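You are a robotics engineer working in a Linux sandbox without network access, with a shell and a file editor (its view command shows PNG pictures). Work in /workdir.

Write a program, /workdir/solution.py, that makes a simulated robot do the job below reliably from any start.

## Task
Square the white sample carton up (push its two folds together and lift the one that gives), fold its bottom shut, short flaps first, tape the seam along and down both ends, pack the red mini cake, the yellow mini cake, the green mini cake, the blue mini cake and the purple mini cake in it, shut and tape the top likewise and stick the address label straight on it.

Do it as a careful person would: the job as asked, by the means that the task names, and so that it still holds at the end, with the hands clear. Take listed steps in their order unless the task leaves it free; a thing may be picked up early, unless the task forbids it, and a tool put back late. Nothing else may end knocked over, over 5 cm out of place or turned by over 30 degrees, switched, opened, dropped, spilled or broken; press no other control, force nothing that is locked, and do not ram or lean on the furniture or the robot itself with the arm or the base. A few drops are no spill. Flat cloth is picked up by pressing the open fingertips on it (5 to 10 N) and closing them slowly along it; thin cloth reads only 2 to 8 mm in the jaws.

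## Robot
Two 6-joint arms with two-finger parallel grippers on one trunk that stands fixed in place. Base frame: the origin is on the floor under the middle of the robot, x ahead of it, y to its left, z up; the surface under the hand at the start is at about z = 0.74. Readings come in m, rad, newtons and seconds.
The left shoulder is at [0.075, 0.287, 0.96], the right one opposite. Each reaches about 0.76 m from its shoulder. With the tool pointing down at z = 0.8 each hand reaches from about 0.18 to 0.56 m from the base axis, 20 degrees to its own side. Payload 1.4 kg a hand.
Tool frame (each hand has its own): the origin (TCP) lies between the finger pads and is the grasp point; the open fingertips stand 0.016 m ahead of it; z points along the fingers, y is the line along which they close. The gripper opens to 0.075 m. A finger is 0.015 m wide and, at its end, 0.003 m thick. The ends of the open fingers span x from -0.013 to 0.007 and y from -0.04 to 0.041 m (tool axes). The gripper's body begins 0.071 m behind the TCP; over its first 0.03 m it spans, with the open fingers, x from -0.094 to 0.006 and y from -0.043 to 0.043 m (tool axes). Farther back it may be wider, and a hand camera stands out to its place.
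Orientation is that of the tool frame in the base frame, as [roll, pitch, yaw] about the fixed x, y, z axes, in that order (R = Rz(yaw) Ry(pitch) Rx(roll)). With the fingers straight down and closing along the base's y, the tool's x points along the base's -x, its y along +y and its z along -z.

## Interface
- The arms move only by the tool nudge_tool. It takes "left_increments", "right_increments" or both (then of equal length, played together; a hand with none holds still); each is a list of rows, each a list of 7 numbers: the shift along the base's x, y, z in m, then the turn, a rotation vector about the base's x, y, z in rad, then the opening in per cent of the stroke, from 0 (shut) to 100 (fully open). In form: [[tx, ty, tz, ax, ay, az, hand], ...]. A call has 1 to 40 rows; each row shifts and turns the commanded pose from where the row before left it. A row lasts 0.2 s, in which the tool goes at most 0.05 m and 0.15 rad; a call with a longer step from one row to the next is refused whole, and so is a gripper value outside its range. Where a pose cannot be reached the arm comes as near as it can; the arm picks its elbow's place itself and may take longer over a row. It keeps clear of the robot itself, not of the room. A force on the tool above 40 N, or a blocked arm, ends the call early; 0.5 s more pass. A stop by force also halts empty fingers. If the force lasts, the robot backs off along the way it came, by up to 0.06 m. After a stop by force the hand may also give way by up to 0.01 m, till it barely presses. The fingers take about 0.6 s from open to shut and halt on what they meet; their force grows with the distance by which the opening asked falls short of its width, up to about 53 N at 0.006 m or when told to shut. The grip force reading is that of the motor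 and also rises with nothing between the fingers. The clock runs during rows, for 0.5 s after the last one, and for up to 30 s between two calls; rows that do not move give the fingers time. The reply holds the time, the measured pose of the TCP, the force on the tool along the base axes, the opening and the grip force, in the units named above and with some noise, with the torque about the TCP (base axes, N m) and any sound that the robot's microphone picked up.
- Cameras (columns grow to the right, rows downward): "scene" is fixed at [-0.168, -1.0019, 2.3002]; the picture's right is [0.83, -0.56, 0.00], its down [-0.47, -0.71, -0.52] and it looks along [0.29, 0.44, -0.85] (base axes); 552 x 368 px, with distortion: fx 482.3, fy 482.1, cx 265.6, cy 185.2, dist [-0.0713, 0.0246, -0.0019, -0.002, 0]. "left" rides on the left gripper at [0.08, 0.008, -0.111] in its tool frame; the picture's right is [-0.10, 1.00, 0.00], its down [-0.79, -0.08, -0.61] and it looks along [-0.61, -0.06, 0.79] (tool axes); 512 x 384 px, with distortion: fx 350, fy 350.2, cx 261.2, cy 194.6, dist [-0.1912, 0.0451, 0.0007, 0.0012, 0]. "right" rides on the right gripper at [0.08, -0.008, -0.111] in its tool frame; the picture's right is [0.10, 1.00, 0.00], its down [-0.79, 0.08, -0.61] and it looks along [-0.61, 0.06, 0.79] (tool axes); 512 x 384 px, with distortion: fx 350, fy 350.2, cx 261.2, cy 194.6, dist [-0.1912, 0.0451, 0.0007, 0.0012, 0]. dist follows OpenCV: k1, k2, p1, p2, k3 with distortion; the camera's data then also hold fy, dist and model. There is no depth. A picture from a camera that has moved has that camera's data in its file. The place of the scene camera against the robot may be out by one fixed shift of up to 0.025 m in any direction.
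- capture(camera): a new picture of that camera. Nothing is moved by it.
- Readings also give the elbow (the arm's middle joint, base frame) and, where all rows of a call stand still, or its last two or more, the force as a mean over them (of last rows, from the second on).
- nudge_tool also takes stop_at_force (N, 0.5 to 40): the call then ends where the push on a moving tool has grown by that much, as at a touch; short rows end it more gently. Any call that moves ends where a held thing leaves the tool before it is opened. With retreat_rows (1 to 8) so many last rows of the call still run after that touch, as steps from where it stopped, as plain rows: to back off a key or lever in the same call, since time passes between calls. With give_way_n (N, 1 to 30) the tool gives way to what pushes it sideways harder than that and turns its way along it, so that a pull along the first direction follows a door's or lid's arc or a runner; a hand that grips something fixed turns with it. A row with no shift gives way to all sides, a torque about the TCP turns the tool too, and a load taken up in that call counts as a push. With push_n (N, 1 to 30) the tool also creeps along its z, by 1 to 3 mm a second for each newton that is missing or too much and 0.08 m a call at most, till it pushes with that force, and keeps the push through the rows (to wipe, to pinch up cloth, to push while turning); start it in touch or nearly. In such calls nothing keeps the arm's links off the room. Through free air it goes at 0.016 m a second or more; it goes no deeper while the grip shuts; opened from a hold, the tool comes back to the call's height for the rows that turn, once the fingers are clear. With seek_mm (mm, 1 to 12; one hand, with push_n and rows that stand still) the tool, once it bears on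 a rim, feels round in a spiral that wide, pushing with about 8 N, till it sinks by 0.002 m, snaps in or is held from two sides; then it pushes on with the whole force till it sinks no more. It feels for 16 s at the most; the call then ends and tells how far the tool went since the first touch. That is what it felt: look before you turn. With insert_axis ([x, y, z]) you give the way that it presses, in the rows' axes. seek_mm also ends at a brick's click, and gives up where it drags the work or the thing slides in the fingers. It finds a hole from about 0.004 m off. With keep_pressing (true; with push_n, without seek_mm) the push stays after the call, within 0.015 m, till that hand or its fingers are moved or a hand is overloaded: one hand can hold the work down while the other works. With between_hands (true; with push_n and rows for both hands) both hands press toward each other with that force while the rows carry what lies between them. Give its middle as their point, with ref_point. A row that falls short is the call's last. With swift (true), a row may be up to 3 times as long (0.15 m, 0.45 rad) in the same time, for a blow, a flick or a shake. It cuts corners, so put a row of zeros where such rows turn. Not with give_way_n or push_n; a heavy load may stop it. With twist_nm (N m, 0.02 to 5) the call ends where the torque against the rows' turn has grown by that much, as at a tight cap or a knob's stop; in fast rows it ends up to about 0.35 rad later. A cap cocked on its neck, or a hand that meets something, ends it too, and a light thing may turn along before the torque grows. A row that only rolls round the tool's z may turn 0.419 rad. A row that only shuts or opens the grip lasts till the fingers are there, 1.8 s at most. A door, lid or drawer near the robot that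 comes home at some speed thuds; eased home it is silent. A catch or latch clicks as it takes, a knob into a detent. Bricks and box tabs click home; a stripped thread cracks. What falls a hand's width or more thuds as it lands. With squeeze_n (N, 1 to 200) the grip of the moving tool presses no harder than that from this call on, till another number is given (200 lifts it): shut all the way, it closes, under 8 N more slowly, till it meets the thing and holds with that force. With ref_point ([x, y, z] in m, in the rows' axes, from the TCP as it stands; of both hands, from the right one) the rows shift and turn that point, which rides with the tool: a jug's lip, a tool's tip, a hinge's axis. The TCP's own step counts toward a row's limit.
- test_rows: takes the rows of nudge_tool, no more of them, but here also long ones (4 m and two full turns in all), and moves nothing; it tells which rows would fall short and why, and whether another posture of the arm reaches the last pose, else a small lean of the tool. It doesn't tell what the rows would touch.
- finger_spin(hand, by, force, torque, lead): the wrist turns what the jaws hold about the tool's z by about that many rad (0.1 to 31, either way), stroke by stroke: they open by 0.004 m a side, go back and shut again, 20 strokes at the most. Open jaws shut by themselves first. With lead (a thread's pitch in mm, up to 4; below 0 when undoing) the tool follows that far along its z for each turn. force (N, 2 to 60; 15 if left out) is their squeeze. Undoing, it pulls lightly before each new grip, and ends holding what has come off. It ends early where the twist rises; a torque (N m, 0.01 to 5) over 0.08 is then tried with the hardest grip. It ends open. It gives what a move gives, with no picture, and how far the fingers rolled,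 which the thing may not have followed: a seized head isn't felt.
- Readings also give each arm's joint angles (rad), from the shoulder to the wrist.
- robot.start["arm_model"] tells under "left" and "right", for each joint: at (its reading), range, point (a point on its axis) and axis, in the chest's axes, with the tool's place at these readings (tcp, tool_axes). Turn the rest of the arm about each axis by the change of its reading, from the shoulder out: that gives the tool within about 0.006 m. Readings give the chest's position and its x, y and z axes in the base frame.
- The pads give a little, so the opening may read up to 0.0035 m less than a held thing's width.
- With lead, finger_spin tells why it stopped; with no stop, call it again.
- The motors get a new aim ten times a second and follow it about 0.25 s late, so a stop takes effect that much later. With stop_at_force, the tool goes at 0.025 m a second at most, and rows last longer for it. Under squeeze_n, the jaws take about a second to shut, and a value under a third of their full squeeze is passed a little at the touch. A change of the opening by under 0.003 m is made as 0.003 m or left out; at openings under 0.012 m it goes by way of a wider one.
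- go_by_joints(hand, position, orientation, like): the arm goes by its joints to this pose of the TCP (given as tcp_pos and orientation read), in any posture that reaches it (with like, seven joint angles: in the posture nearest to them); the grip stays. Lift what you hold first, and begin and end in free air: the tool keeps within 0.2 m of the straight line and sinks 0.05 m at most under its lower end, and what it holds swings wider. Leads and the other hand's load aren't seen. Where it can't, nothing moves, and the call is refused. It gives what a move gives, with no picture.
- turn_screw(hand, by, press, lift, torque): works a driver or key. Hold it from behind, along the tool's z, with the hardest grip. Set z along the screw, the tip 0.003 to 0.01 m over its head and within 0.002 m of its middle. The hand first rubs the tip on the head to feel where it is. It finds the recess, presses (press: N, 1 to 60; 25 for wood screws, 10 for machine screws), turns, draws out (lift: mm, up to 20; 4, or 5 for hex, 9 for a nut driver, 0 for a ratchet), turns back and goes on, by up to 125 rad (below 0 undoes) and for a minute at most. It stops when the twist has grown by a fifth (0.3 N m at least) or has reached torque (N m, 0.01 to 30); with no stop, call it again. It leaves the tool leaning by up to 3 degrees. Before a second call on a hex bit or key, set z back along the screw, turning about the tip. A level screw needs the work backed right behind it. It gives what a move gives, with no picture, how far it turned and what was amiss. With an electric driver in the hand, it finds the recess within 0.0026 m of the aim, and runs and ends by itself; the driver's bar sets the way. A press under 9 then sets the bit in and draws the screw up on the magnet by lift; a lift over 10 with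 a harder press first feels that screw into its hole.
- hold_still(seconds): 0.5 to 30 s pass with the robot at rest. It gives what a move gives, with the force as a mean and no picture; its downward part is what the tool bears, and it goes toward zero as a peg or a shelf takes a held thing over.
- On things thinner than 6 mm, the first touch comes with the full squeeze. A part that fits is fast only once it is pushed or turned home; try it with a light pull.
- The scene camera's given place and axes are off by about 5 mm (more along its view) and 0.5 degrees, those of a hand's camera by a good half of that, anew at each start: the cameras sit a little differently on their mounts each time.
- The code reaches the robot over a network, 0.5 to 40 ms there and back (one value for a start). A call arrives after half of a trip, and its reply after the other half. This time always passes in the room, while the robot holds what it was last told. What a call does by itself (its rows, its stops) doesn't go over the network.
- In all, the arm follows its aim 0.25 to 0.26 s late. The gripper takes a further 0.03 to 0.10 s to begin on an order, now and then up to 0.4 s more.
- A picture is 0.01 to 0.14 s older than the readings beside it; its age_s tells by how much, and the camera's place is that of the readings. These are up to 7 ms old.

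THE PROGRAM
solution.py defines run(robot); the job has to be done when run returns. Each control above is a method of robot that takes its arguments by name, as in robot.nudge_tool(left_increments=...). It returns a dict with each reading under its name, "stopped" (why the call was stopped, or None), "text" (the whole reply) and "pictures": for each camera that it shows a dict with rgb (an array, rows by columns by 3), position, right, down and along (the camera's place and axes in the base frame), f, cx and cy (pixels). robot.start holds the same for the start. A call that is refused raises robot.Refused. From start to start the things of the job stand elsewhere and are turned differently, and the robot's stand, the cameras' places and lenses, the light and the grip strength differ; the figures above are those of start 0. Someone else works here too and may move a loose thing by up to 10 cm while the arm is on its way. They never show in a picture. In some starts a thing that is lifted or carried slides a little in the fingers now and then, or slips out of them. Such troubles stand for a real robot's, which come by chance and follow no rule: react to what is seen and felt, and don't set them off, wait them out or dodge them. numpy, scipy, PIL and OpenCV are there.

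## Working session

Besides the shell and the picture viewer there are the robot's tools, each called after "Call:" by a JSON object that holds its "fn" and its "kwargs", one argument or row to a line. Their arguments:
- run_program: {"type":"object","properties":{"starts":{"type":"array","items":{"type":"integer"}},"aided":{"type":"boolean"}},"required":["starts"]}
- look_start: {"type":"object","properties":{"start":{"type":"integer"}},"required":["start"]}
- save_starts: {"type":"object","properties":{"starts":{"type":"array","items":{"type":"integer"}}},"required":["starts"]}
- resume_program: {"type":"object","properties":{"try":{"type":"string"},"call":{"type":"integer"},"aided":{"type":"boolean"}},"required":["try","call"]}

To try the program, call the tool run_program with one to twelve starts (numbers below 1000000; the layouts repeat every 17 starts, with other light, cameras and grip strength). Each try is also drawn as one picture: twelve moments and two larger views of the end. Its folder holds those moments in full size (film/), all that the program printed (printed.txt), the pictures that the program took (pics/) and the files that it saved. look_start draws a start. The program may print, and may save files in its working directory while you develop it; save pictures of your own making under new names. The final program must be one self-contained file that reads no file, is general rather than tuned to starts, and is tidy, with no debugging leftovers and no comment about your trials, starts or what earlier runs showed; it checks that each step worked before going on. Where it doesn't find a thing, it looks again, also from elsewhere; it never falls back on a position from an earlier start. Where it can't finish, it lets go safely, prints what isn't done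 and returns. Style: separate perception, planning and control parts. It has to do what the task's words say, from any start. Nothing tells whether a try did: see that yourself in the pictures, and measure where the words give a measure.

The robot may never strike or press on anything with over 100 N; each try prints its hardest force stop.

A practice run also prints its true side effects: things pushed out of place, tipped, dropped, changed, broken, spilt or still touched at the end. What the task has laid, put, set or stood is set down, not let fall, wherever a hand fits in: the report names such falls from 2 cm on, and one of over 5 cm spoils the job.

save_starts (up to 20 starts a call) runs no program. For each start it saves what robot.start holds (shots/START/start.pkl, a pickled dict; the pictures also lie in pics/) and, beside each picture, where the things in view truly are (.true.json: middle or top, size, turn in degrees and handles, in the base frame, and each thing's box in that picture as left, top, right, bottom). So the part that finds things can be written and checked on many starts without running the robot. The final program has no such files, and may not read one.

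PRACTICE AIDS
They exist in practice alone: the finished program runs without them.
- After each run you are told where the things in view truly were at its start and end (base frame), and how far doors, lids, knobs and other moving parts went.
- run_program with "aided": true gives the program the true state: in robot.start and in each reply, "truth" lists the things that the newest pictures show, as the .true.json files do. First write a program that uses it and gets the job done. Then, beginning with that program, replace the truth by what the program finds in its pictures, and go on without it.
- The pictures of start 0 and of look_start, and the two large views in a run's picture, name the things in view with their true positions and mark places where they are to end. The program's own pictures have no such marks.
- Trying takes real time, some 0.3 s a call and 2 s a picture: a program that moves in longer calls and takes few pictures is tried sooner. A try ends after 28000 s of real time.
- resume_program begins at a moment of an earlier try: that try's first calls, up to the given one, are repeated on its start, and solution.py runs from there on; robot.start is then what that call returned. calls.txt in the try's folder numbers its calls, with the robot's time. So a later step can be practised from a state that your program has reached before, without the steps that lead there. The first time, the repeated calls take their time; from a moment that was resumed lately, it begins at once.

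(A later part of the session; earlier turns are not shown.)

```bash
cd /workdir/dev && wc -l geometry.py views.py control.py survey.py planning.py things.py finders.py search.py mover.py plans.py job.py drive.py dry.py && cat job.py
```

```text
   232 geometry.py
   212 views.py
   209 control.py
    17 survey.py
   188 planning.py
   196 things.py
   231 finders.py
   124 search.py
    90 mover.py
   388 plans.py
   477 job.py
   101 drive.py
    68 dry.py
  2533 total
from plans import *


# =====================================================================================
# Control: the steps of the job
# =====================================================================================
NONE = np.zeros((0, 4))
CAKE_SPOTS = ((-0.076, -0.08, 0.04), (-0.076, -0.08, -0.04), (-0.012, -0.028, 0.04), (-0.012, -0.028, -0.04), (0.028, 0.012, 0))
SIGHT = {"left": unit(vec(0.25, -0.6, -0.75)), "right": unit(vec(0.4, 0.3, -0.85))}


def confirm(condition, otherwise):
    if not condition:
        raise Failure(otherwise)


class Job:
    def __init__(self, robot):
        self.arms = Mover(robot)
        self.things = self.arms.things
        self.gun_home = self.gun_grip = self.gun_rest = None

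    @property
    def carton(self):
        return self.things["carton"]

    # ---- looking -------------------------------------------------------------------
    def pictures(self, cameras):
        self.arms.rest()
        return [self.arms.look(camera) for camera in cameras]

    def view_from(self, hands, target, distance=0.42):
        poses = {hand: plan_view(self.arms, hand, target, SIGHT[hand], distance) for hand in hands}
        try:
            self.arms.travel(poses, STROKE)
        except Failure:
            for hand in hands:
                self.arms.travel({hand: plan_view(self.arms, hand, target, SIGHT[hand], distance)}, STROKE)

    def see_carton(self, expected=None, hands=tuple(SIDE)):
        """Measure the carton anew; the given hands are free to move for a good view."""
        self.things["carton"] = expected = expected or self.carton
        self.view_from(hands, expected.T[:3, 3])
        self.things["carton"] = find_carton(self.pictures(("scene", *SIDE)), expected, self.arms)
        return self.carton

    def survey(self):
        views = survey(self.arms)
        self.arms.adopt(calibrate(views)[0])
        self.things.update(find_things(views, self.arms.look("scene")))

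    # ---- small motions -------------------------------------------------------------
    def move(self, paths, **options):
        stop = self.arms.follow(paths, **options)
        confirm(not stop, "an arm was stopped: %s" % stop)

    def go(self, hand, *path, **options):
        self.move({hand: path}, **options)

    def arrive(self, hand, T, **options):
        self.go(hand, T, **options)
        self.arms.settle({hand: T})

    def pinch(self, paths):
        """Hands come by the first pose of their paths to the second, and take a flap there."""
        arms, poses = self.arms, {hand: path[1] for hand, path in paths.items()}
        arms.travel({hand: path[0] for hand, path in paths.items()}, PINCH_OPENING)
        self.move({hand: [T] for hand, T in poses.items()}, speed=0.08)
        arms.settle(poses, 0.003, 2)
        self.move({hand: [Step(arms.aimed(hand), opening=0)] for hand in poses}, rest=3)
        for hand in poses:
            confirm(0.0012 < arms.width(hand) < 0.009, "the %s hand has missed the flap" % hand)

    # ---- loose things --------------------------------------------------------------
    def pick_cake(self, hand, name, tilt):
        """Take a cake with the given tilt of the tool; returns the tool's pose in the cake's frame."""
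        arms, grips = self.arms, cake_grips([CAKE_TILTS[tilt]], CAKE_YAWS)
        for _ in range(3):
            expected = self.things[name]
            swing = np.abs(arms.model[hand].rough_joints(expected.T @ grips) - arms.posture(hand)).max(1)
            grip = best(grips, cake_merits(arms, hand, name, expected.T)[tilt], "take the %s cake" % name, 0.15, -0.005 * swing)
            arms.travel({hand: raised(expected.T @ grip, 0.06)}, CAKE_OPENING)
            cake = self.things[name] = find_cake(self.pictures([hand]), name, expected)
            if norm(cake.T[:3, 3] - expected.T[:3, 3]) < 0.012:
                break
        self.go(hand, raised(cake.T @ grip, 0.04), raised(cake.T @ grip, 0.002), speed=0.08)
        arms.settle({hand: cake.T @ grip})
        arms.grip(hand, 0, 8, squeeze_n=3)
        confirm(0.044 < arms.width(hand) < 0.06, "the %s cake is not in the hand" % name)
        grip = inv(cake.T) @ arms.where(hand)
        arms.take(hand, carried(inv(grip), Cake.BALLS))
        del self.things[name]
        self.go(hand, raised(arms.aimed(hand), 0.07), speed=0.1)
        return grip

    def set_cake_down(self, hand, path, opening):
        """The path leads from free air to above the place, down, along to the place, and up again."""
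        arms, (entry, above, low, there, clear) = self.arms, path
        arms.travel({hand: entry}, speed=0.16, turn=0.55)
        self.arrive(hand, above, speed=0.1)
        arms.bias[hand] = (arms.aimed(hand) - above)[:3, 3]
        arms.track([{hand: [Step(T)]} for T in (low, there, raised(there, -0.004))], speed=0.06)
        arms.let_go(hand, opening)
        self.go(hand, clear, entry, speed=0.1)
        arms.grip(hand, opening, 1, squeeze_n=200)

    def move_cake(self, name, zone, tilts=None):
        """Carry a cake to a free spot clear of the zone's points, where the right hand can take it with one of the tilts, if any are given."""
        arms, cake = self.arms, self.things[name]
        others = [other for other in self.things if other not in (name, "table")]
        spots = [on_table((x, y)) for x in np.arange(0.22, 0.62, 0.025) for y in np.arange(-0.1, 0.34, 0.025)]
        spots = [T for T in spots if self.things["bench"].inside(T[:3, 3]) > 0.05 and Cake(T).distance(zone).min() > 0.02
                 and clearance(arms, raised(T, 0.02)[None, :3, 3], others) > Cake.RADIUS + 0.022]
        spots.sort(key=lambda T: norm(T[:2, 3] - (0.33, -0.1)) + 0.3 * norm(T[:3, 3] - cake.T[:3, 3]))
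        taking, found = {hand: cake_merits(arms, hand, name, cake.T).max(1) for hand in SIDE}, (-9,)
        for T in spots:
            for hand in [hand for hand in SIDE if taking[hand].max() > found[0]]:
                setting = cake_merits(arms, hand, name, T)
                merits = np.minimum(np.minimum(taking[hand], setting.max(1)), 0.15) - 0.0002 * np.abs(CAKE_TILTS)
                merit = min(merits.max(), cake_merits(arms, "right", name, T)[tilts].max() if tilts is not None else 9)
                if merit > found[0]:
                    found = (merit, hand, merits.argmax(), T, setting[merits.argmax()].argmax())
            if found[0] > 0.08:
                break
        require(found[0], "move the %s cake" % name)
        _, hand, tilt, T, yaw = found
        arms.travel({OTHER[hand]: PARK[OTHER[hand]]})
        self.pick_cake(hand, name, tilt)
        there = T @ cake_grips([CAKE_TILTS[tilt]], CAKE_YAWS)[yaw]
        self.set_cake_down(hand, [raised(there, height) for height in (0.07, 0.04, 0.008, 0.004, 0.04)], CAKE_OPENING)
        self.things[name] = Cake(T)

    def take_gun(self, grip, lift):
        arms = self.arms
        for _ in range(3):
            expected = self.things["gun"]
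            self.view_from(["right"], tf(expected.T, Gun.MIDDLE), 0.36)
            gun = self.things["gun"] = find_gun(self.pictures(["right"]), expected)
            if separation(gun, expected) < 0.03:
                break
        require(gun_merits(arms, gun, grip[None])[0], "take the tape gun")
        arms.travel({"right": raised(gun.T @ grip, 0.06)}, 0.05)
        self.arrive("right", gun.T @ grip, speed=0.08)
        arms.grip("right", 0, 5, squeeze_n=200)
        confirm(0.017 < arms.width("right") < 0.027, "the tape gun is not in the hand")
        self.gun_home, self.gun_rest, self.gun_grip = self.gun_home or gun, gun, grip
        arms.take("right", carried(inv(grip), Gun.BALLS), Gun.MASS, tf(inv(grip), Gun.CENTRE))
        del self.things["gun"]
        self.go("right", raised(gun.T @ grip, lift), speed=0.05)

    def put_gun_down(self, place):
        arms, T = self.arms, place.T @ self.gun_grip
        self.go("right", raised(T, 0.015), speed=0.08, turn=0.4)
        self.go("right", Step(T, -2 * EZ, inv(self.gun_grip)[:3, 3] / 2), speed=0.04)
        self.things["gun"], self.gun_grip = place, None
        arms.let_go("right", 0.05)
        self.go("right", raised(T, 0.06))

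    def move_gun(self, places, liking, taping=False):
        grip, place = plan_gun_move(self.arms, self.things["gun"], places, liking, taping)
        self.take_gun(grip, 0.03)
        self.arms.travel({"right": raised(place.T @ grip, 0.03)}, speed=0.1, turn=0.4)
        self.put_gun_down(place)

    def stage_gun(self):
        """Lay the gun so that the hand can take it for taping."""
        if gun_merits(self.arms, self.things["gun"], TAPING_GRIP[None])[0] < 0.03:
            places = gun_places((22, 28, 34, 40))
            self.move_gun(places, [-separation(place, self.gun_home or self.things["gun"]) for place in places], True)

    def return_gun(self):
        if self.gun_home and separation(self.things["gun"], self.gun_home) > 0.02:
            self.move_gun([self.gun_home], [0])

    # ---- the carton's place and shape ----------------------------------------------
    def drag(self, goal, spots, force):
        """Slide the carton to a pose with fingertips that press on it."""
        arms, carton = self.arms, self.carton
        paths, merit = plan_drag(arms, carton, goal, spots)
        if merit < 0:
            paths, merit = plan_drag(arms, carton, between(carton.T, goal, 0.6), {"right": np.mean(list(spots.values()), 0)})
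        require(merit, "drag the carton")
        arms.travel({hand: raised(path[0], 0.04) for hand, path in paths.items()}, 0)
        self.move({hand: [raised(path[0], 0.004), Step(path[0], -force * EZ)] for hand, path in paths.items()}, speed=0.06)
        pulls = {hand: 0.3 * force * unit(tf(path[-1], TIP) - tf(path[0], TIP) + 1e-9) - force * EZ for hand, path in paths.items()}
        arms.track([{hand: [Step(path[k], pulls[hand])] for hand, path in paths.items()} for k in (1, 2, 3)], np.eye(3)[:2], speed=0.06)
        ends = {hand: arms.where(hand) for hand in paths}
        self.move({hand: [T, raised(T, 0.04)] for hand, T in ends.items()}, speed=0.1)
        self.see_carton(carton.moved_to(goal if len(paths) == 2 else between(carton.T, goal, 0.6)))

    def make_room(self):
        """Bring the flat carton to where it can be squared, and the loose things out of its way."""
        arms = self.arms
        for _ in range(4):
            flat = self.carton
            there = plan_squaring_site(arms, flat)
            way = [flat.moved_to(between(flat.T, there.T, part)).points() for part in (0.33, 0.66)]
            hands = [arms.spheres(hand, poses, 0) for hand, poses in squaring_poses(there).items()]
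            hands = [centres.reshape(-1, 3) - np.tile(radii, len(centres))[:, None] * EZ for centres, radii in hands]
            stands = [Carton(standing_site(arms, yaw) @ pose(TOP * EZ)).points() for yaw in (WORKING_YAW, TAPING_YAW)]
            zone = np.concatenate([squaring_sweep(there)] + way * (separation(there, flat) > 0.001) + hands + stands)
            for name in COLOURS:
                if self.things[name].distance(zone).min() < 0.012:
                    self.move_cake(name, zone)
            if clearance(arms, zone, ["gun"]) < 0.012:
                places = [place for place in gun_places((0, 12, 24, 30, 36)) if min(block.distance(zone).min() for block in place.blocks()) > 0.02]
                self.move_gun(places, [0.2 * (gun_merits(arms, place, TAPING_GRIP[None])[0] > 0.06) - separation(place, self.things["gun"])
                                       for place in places])
            if separation(there, flat) < 0.001:
                return
            self.drag(there.T, {"left": (-0.1, 0.004, 0), "right": (0.08, 0.006, 0)}, 4)
        raise Failure("the flat carton does not come to its place")

    def lead_fold(self, flat, *stages):
        """Lead the right fold along its arc through stages (angle, force), against the left fingertip on the other fold."""
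        left, steps = fold_tool("left", flat, -0.125, 0), []
        for angle, force in stages:
            T = on_arc(flat, angle)
            push = force * unit(tf(left, TIP) - tf(T, TIP))
            steps.append((Step(left, -push * vec(1, 1, 0) - 2 * EZ), Step(T, push)))
        self.move(dict(zip(SIDE, zip(*steps))), speed=0.05)
        radius = norm(tf(self.arms.where("right"), TIP) - tf(on_table(*footing(flat)), (LENGTH / 2, 0, 0)))
        confirm(radius > 0.145, "the fingertip has slipped off the fold")

    def buckle(self, flat, height):
        """Push the flat carton's folds together and lift the right one."""
        arms, u = self.arms, heading(footing(flat)[1])
        down = {"left": fold_tool("left", flat, -0.135, 0), "right": fold_tool("right", flat, 0.309, 0)}
        arms.travel({hand: raised(T, 0.05) for hand, T in down.items()}, 0)
        self.move({hand: [raised(T, 0.008)] for hand, T in down.items()}, speed=0.08)
        arms.settle({hand: raised(T, 0.008) for hand, T in down.items()}, 0.003, 1)
        self.move({hand: [Step(raised(arms.aimed(hand), -0.008), -3 * EZ)] for hand in SIDE}, speed=0.04, rest=1)
        height += tf(arms.where("right"), TIP)[2] - TABLE_Z
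        self.go("right", raised(down["right"], height))
        arms.settle({"right": fold_tool("right", flat, 0.301, height)}, 0.0007, 4)
        left, right = fold_tool("left", flat, -0.125, 0), shifted(arms.aimed("right"), -0.009 * u)
        for force, lift in ((3, 0), (12, 0), (25, 0), (25, 0.007), (25, 0.02)):
            self.move({"left": [Step(left, force * u - 2 * EZ)], "right": [Step(raised(right, lift), -force * u)]}, speed=0.03)
        self.lead_fold(flat, (15, 25), (25, 22), (35, 17))
        span = norm(tf(arms.where("right"), TIP) - tf(arms.where("left"), TIP))
        confirm(span < 0.389, "the carton has not opened")

    def meet_fold(self, flat, angle):
        """Set the fingertips on both folds of a carton that stands partly open."""
        arms, u = self.arms, heading(footing(flat)[1])
        left, right = fold_tool("left", flat, -0.137, 0), on_arc(flat, angle)
        outward = unit(heading(footing(flat)[1]) * np.cos(angle * DEG / 2) + EZ * np.sin(angle * DEG / 2))
        arms.travel({"left": raised(shifted(left, -0.01 * u), 0.04), "right": shifted(right, 0.04 * outward)}, 0)
        self.move({"left": [raised(left, 0.006), Step(left, -2 * EZ)], "right": [shifted(right, 0.016 * outward)]}, speed=0.06)
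        arms.settle({"right": shifted(right, 0.016 * outward)}, 0.001)
        self.lead_fold(flat, (angle, 3), (angle, np.interp(angle, (20, 60, 90), (20, 9, 6))))

    def lean_over(self, flat, angle, seconds):
        """Lead the walls from their angle over to the other side and keep them there, so that they spring back square."""
        press = unit(-EZ - 0.22 * heading(footing(flat)[1]))
        self.lead_fold(flat, *[stage for stage in ((45, 13), (55, 10), (65, 8), (78, 6)) if stage[0] > angle], (max(angle, 90), 6))
        self.move({"left": [fold_tool("left", flat, -0.16, 0.04), fold_tool("left", flat, -0.24, 0.12)],
                   "right": [Step(on_arc(flat, 94), 8 * press), Step(on_arc(flat, 98), 11 * press)]})
        self.go("right", *[Step(on_arc(flat, angle), 10 * press) for angle in (108, 116, 124, 132, 137)], speed=0.05)
        self.arms.rest(seconds)
        self.go("right", *[Step(on_arc(flat, angle), 2 * press) for angle in (125, 112, 100)], raised(on_arc(flat, 94), 0.008),
                raised(on_arc(flat, 94), 0.05), speed=0.06)
        self.see_carton(lying_carton(*footing(flat), 0, flat.flaps))

    def square(self):
        for seconds in (6, 10, 20):
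            angle = 90 - self.carton.shear / DEG
            if angle < 12:
                self.buckle(self.carton, 0.007)
            else:
                self.meet_fold(self.carton, angle)
            self.lean_over(self.carton, angle, seconds)
            if self.carton.shear < 4 * DEG:
                break
        confirm(abs(self.carton.shear) < 12 * DEG, "the carton is not square")

    def stand_up(self, foot):
        arms, carton = self.arms, self.carton
        meet, path, merit, standing = plan_stand_up(arms, carton, standing_site(arms, WORKING_YAW), foot)
        require(merit, "stand the carton up")
        arms.travel({"right": drawn_back(meet, FLAP_ENTRY)}, 0.05)
        self.arrive("right", meet, speed=0.06)
        self.go("right", Step(between(meet, path[0], 0.5), opening=0.02), Step(path[0], opening=0), rest=3, speed=0.05)
        confirm(0.0012 < arms.width("right") < 0.009, "the right hand has missed the flap")
        self.go("right", *[raised(T, -0.004 * (k >= 4)) for k, T in enumerate(path)][1:], speed=0.06, rest=1)
        arms.grip("right", 0.05)
        self.go("right", drawn_back(path[-1], 0.045), speed=0.08)
        self.see_carton(standing.folded({FAR_FLAP: -10 * DEG}))

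    def lay_down(self):
        arms = self.arms
        for _ in range(3):
            there = plan_turning_site(arms, self.carton)
            if there is self.carton:
                break
            self.drag(there.T, {"left": (-0.092, 0.0, TOP + 0.002), "right": (0.092, 0.0, TOP + 0.002)}, 4)
        path, merit, lying_down = plan_lay_down(arms, self.carton)
        require(merit, "lay the carton down")
        arms.travel({"left": PARK["left"], "right": raised(path[0], 0.04)}, 0)
        self.arrive("right", raised(path[0], 0.008), speed=0.06)
        arms.bias["right"] = (arms.aimed("right") - raised(path[0], 0.008))[:3, 3]
        arms.track([{"right": [Step(T, -force * EZ)]} for T, force in zip(path, (4, 4, 3, 2, 1.5))], np.eye(3)[:2], speed=0.04)
        self.go("right", *[shifted(T, arms.bias["right"]) for T in path[5:]], speed=0.03)
        self.see_carton(lying_down)

    # ---- flaps ---------------------------------------------------------------------
    def spread(self):
        arms = self.arms
        paths, spread = plan_spread(arms, self.carton, standing_site(arms, TAPING_YAW), -46 * DEG)
        self.pinch(paths)
        self.move({hand: [Step(T, -EZ) for T in path[2:5]] for hand, path in paths.items()}, speed=0.06)
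        arms.rest(4)
        self.move({hand: [path[3], Step(path[3], opening=PINCH_OPENING)] for hand, path in paths.items()}, speed=0.08)
        self.move({hand: [path[5]] for hand, path in paths.items()})
        self.see_carton(spread)

    def fold(self, hand, pinch, roll, press, holding=None):
        """Bend a flap and keep the fingertip on it. The other hand, if it is holding a flap down, leaves when this one takes over."""
        arms = self.arms
        self.pinch({hand: pinch})
        self.go(hand, *roll[:3], speed=0.07)
        if holding:
            self.leave_flap(OTHER[hand], holding)
            arms.travel({OTHER[hand]: PARK[OTHER[hand]]})
        arms.track([{hand: [step]} for step in roll[3:] + press + press[-1:]], EZ[None], speed=0.07)

    def leave_flap(self, hand, steps):
        self.go(hand, steps[-2].T, raised(steps[2].T, 0.01), raised(steps[2].T, 0.06), speed=0.08)

    def fold_alone(self, hand, key, last, seconds):
        arms, carton = self.arms, self.carton
        plan = plan_fold(arms, hand, carton, key, last)
        arms.travel({OTHER[hand]: PARK[OTHER[hand]]})
        self.fold(hand, *plan)
        arms.rest(seconds)
        self.leave_flap(hand, plan[2])
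        self.see_carton(carton.folded({key: 0.64 * (last - 12) * DEG}))

    def crease(self, hand, key, seconds):
        """Bend a flap far beyond level, so that it springs back to level."""
        arms, carton = self.arms, self.carton
        steps = plan_crease(arms, hand, carton, key)
        arms.travel({OTHER[hand]: PARK[OTHER[hand]], hand: raised(steps[0].T, 0.03)}, steps[0].opening)
        arms.track([{hand: [step]} for step in steps[:1] * 2 + steps + steps[-1:]], speed=0.05)
        arms.rest(seconds)
        self.go(hand, *[Step(step.T, opening=step.opening) for step in steps[-2::-1]], raised(steps[0].T, 0.03), speed=0.06)
        self.see_carton(carton.folded({key: PI / 2}))

    def fold_short_flaps(self):
        self.fold_alone("right", RIGHT_FLAP, 100, 3)
        self.crease("right", RIGHT_FLAP, 2)

    def fold_far_flap(self):
        """The right hand folds the left short flap and holds it down till the far flap lies over it."""
        arms, carton = self.arms, self.carton
        short, far = plan_trapping(arms, carton)
        arms.travel({"left": PARK["left"]})
        self.fold("right", *short)
        self.fold("left", *far, holding=short[2])
        arms.rest(6)
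        self.leave_flap("left", far[2])
        self.see_carton(carton.folded({LEFT_FLAP: 87 * DEG, FAR_FLAP: 50 * DEG}))

    def slide_to_site(self):
        arms = self.arms
        for _ in range(2):
            site = standing_site(arms, TAPING_YAW)
            off = difference(self.carton.T, site)
            if norm(off[:2]) < 0.016 and abs(off[5]) < 5 * DEG:
                break
            hand, path, there = plan_slide(arms, self.carton, site)
            arms.travel({OTHER[hand]: PARK[OTHER[hand]]})
            self.pinch({hand: path})
            self.go(hand, Step(path[2], -0.5 * EZ), speed=0.04, turn=0.15)
            arms.settle({hand: path[2]}, 0.003, 2)
            self.go(hand, Step(path[2], opening=PINCH_OPENING), path[3], speed=0.08)
            self.see_carton(there)

    def fold_long_flaps(self):
        """Leaves the left hand holding both flaps down."""
        arms = self.arms
        self.fold_alone("left", NEAR_FLAP, 90, 6)
        self.slide_to_site()
        carton = self.carton
        hold = plan_press(arms, "left", carton, [(-0.075, 0)], STROKE, alone=False)
        arms.travel({"left": raised(hold, 0.065)}, STROKE)
        self.go("left", raised(hold, 0.04), Step(raised(hold, 0.025), -3 * EZ), Step(hold, -10 * EZ), Step(hold, -16 * EZ), speed=0.04)
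        carton = self.see_carton(carton.folded({key: PI / 2 for key in LONG_FLAPS + SHORT_FLAPS}), ["right"])
        confirm(min(carton.flaps[key] for key in LONG_FLAPS) > 80 * DEG, "the long flaps are not down")

    # ---- tape ----------------------------------------------------------------------
    def tape(self):
        arms, carton = self.arms, self.carton
        R = carton.T[:3, :3]
        raises, merit = plan_taping(arms, carton, TAPING_GRIP)
        require(merit, "tape the seam")
        self.take_gun(TAPING_GRIP, 0.06)
        grip = self.gun_grip
        roller = inv(grip)[:3, 3]

        def step(x, z, raise_by, fx=0.0, fz=0.0):
            return Step(gun_upright(carton, x, z, raise_by) @ grip, R @ vec(fx, 0, fz), roller)

        def run(steps):
            for s in steps:
                pressing = R.T @ s.wrench[:3]
                brace = Step(arms.aimed("left"), -17 * EZ - 0.6 * pressing[0] * R[:, 0])
                arms.track([{"right": [s]}], R.T[np.abs(pressing) < 1.2], meanwhile={"left": [brace]}, speed=0.05)

        steps = [step(x, z, raise_by, fx, fz) for (x, z, _, _, fx, fz), raise_by in zip(TAPE_PATH, raises)]
        cuts = [step(-WALL_RUN, TAPE_PATH[-1][1], raise_by, 4, 0) for raise_by in (42, 50, 56, 62)]
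        off = step(-WALL_RUN - 0.025, TAPE_PATH[-1][1], 42)
        beside = arms.spheres("right", [s.T for s in steps[HAND_OVER:] + cuts + [off]])
        hold = plan_press(arms, "left", carton, [(-0.097, 0.046), (-0.08, 0.054), (-0.055, 0.066)], 0, beside, "hold the carton")
        arms.travel({"right": steps[0].T}, speed=0.15, turn=0.5)
        run(steps[:HAND_OVER + 1])
        self.go("left", arms.aimed("left"), raised(arms.aimed("left"), 0.035))
        arms.travel({"left": raised(hold, 0.03)}, 0)
        self.go("left", hold, Step(hold, -16 * EZ), speed=0.06)
        run(steps[HAND_OVER + 1:])
        for cut in cuts:
            run([cut])
            if arms.heard("snap"):
                break
        self.move({"right": [off], "left": [Step(hold, -12 * EZ)]}, speed=0.05)
        self.go("left", hold, raised(hold, 0.03))
        arms.travel({"left": PARK["left"]})
        arms.travel({"right": raised(self.gun_rest.T @ grip, 0.06)}, speed=0.15, turn=0.5)
        self.put_gun_down(self.gun_rest)
        self.see_carton()

    # ---- cakes and label -----------------------------------------------------------
    def pack(self, name):
        arms, spot = self.arms, CAKE_SPOTS[COLOURS.index(name)]
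        paths, setting = plan_packing(arms, name, self.carton, spot)
        enough = min(0.09, setting.max() - 0.02)
        if np.minimum(setting, cake_merits(arms, "right", name, self.things[name].T).max(1) + 0.04).max() < enough:
            self.move_cake(name, self.carton.points(), setting > enough)
        arms.travel({"left": PARK["left"]})
        tilt = best(range(len(paths)), np.minimum(setting, cake_merits(arms, "right", name, self.things[name].T).max(1) + 0.04),
                    "pack the %s cake" % name, 0.2, -0.0002 * np.abs(CAKE_TILTS))
        self.pick_cake("right", name, tilt)
        self.set_cake_down("right", paths[tilt], 0.066)
        self.things[name] = Cake(self.carton.T @ pose((*spot[1:], FLOOR)))

    def stick_label(self):
        arms, carton = self.arms, self.carton
        arms.travel({"right": PARK["right"]})
        self.view_from(["left"], self.things["feeder"].T[:3, 3], 0.33)
        label = (self.things.update(feeder=find_feeder(self.pictures(["left"]), self.things["feeder"])) or self.things["feeder"]).T
        way = np.array([label, shifted(label, -0.04 * label[:3, 0]), label_on(carton, 0, 0.012, 12), label_on(carton, 0.07, 0.07, 20)])
        grip = best(LABEL_GRIPS, arms.merits("left", way[:, None] @ LABEL_GRIPS, 0.035, ("feeder", "carton"), ends=0).min(0), "take the label",
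                    0.15, -0.001 * np.arange(len(LABEL_GRIPS)))
        arms.travel({"left": way[1] @ grip}, 0.035)
        self.arrive("left", label @ grip, speed=0.04)
        arms.grip("left", 0, 5)
        self.go("left", *[shifted(label @ grip, rise * EZ - back * label[:3, 0]) for rise, back in ((0.015, 0.005), (0.05, 0.03))], speed=0.025)
        self.go("left", shifted(label @ grip, 0.14 * EZ - 0.06 * label[:3, 0]), speed=0.06)
        arms.take("left", carried(inv(grip), balls((-0.03, 0, -0.015), (0.03, 0, -0.055), 0.04, 2)))
        arms.travel({"left": label_on(carton, 0, 0.1) @ grip}, speed=0.12, turn=0.4)
        self.arrive("left", label_on(carton, 0, 0.075, 5) @ grip, speed=0.05)
        offset = (arms.aimed("left") - label_on(carton, 0, 0.075, 5) @ grip)[:3, 3]
        self.go("left", *[shifted(label_on(carton, 0, height, pitch) @ grip, offset) for height, pitch in ((0.04, 15), (0.012, 12))], speed=0.03)
        arms.take("left", NONE)
        dab = plan_press(arms, "right", carton, [(0.015, 0)], alone=False)
        arms.travel({"right": raised(dab, 0.05)}, 0)
        self.go("right", dab, Step(dab, -8 * EZ), speed=0.05)
        arms.grip("left", 0.014)
        self.go("left", label_on(carton, 0.05, 0.012, 12) @ grip, speed=0.02)
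        self.go("left", label_on(carton, 0.07, 0.07, 20) @ grip)
        self.go("right", dab, raised(dab, 0.05))
        arms.travel({"left": PARK["left"]})
        for x in (0.028, -0.015, -0.055):
            dab = plan_press(arms, "right", carton, [(x, 0)], 0.04)
            arms.travel({"right": raised(dab, 0.04)}, 0.04)
            self.go("right", dab, Step(dab, -7 * EZ), dab, raised(dab, 0.04), speed=0.06)
        self.see_carton()
```

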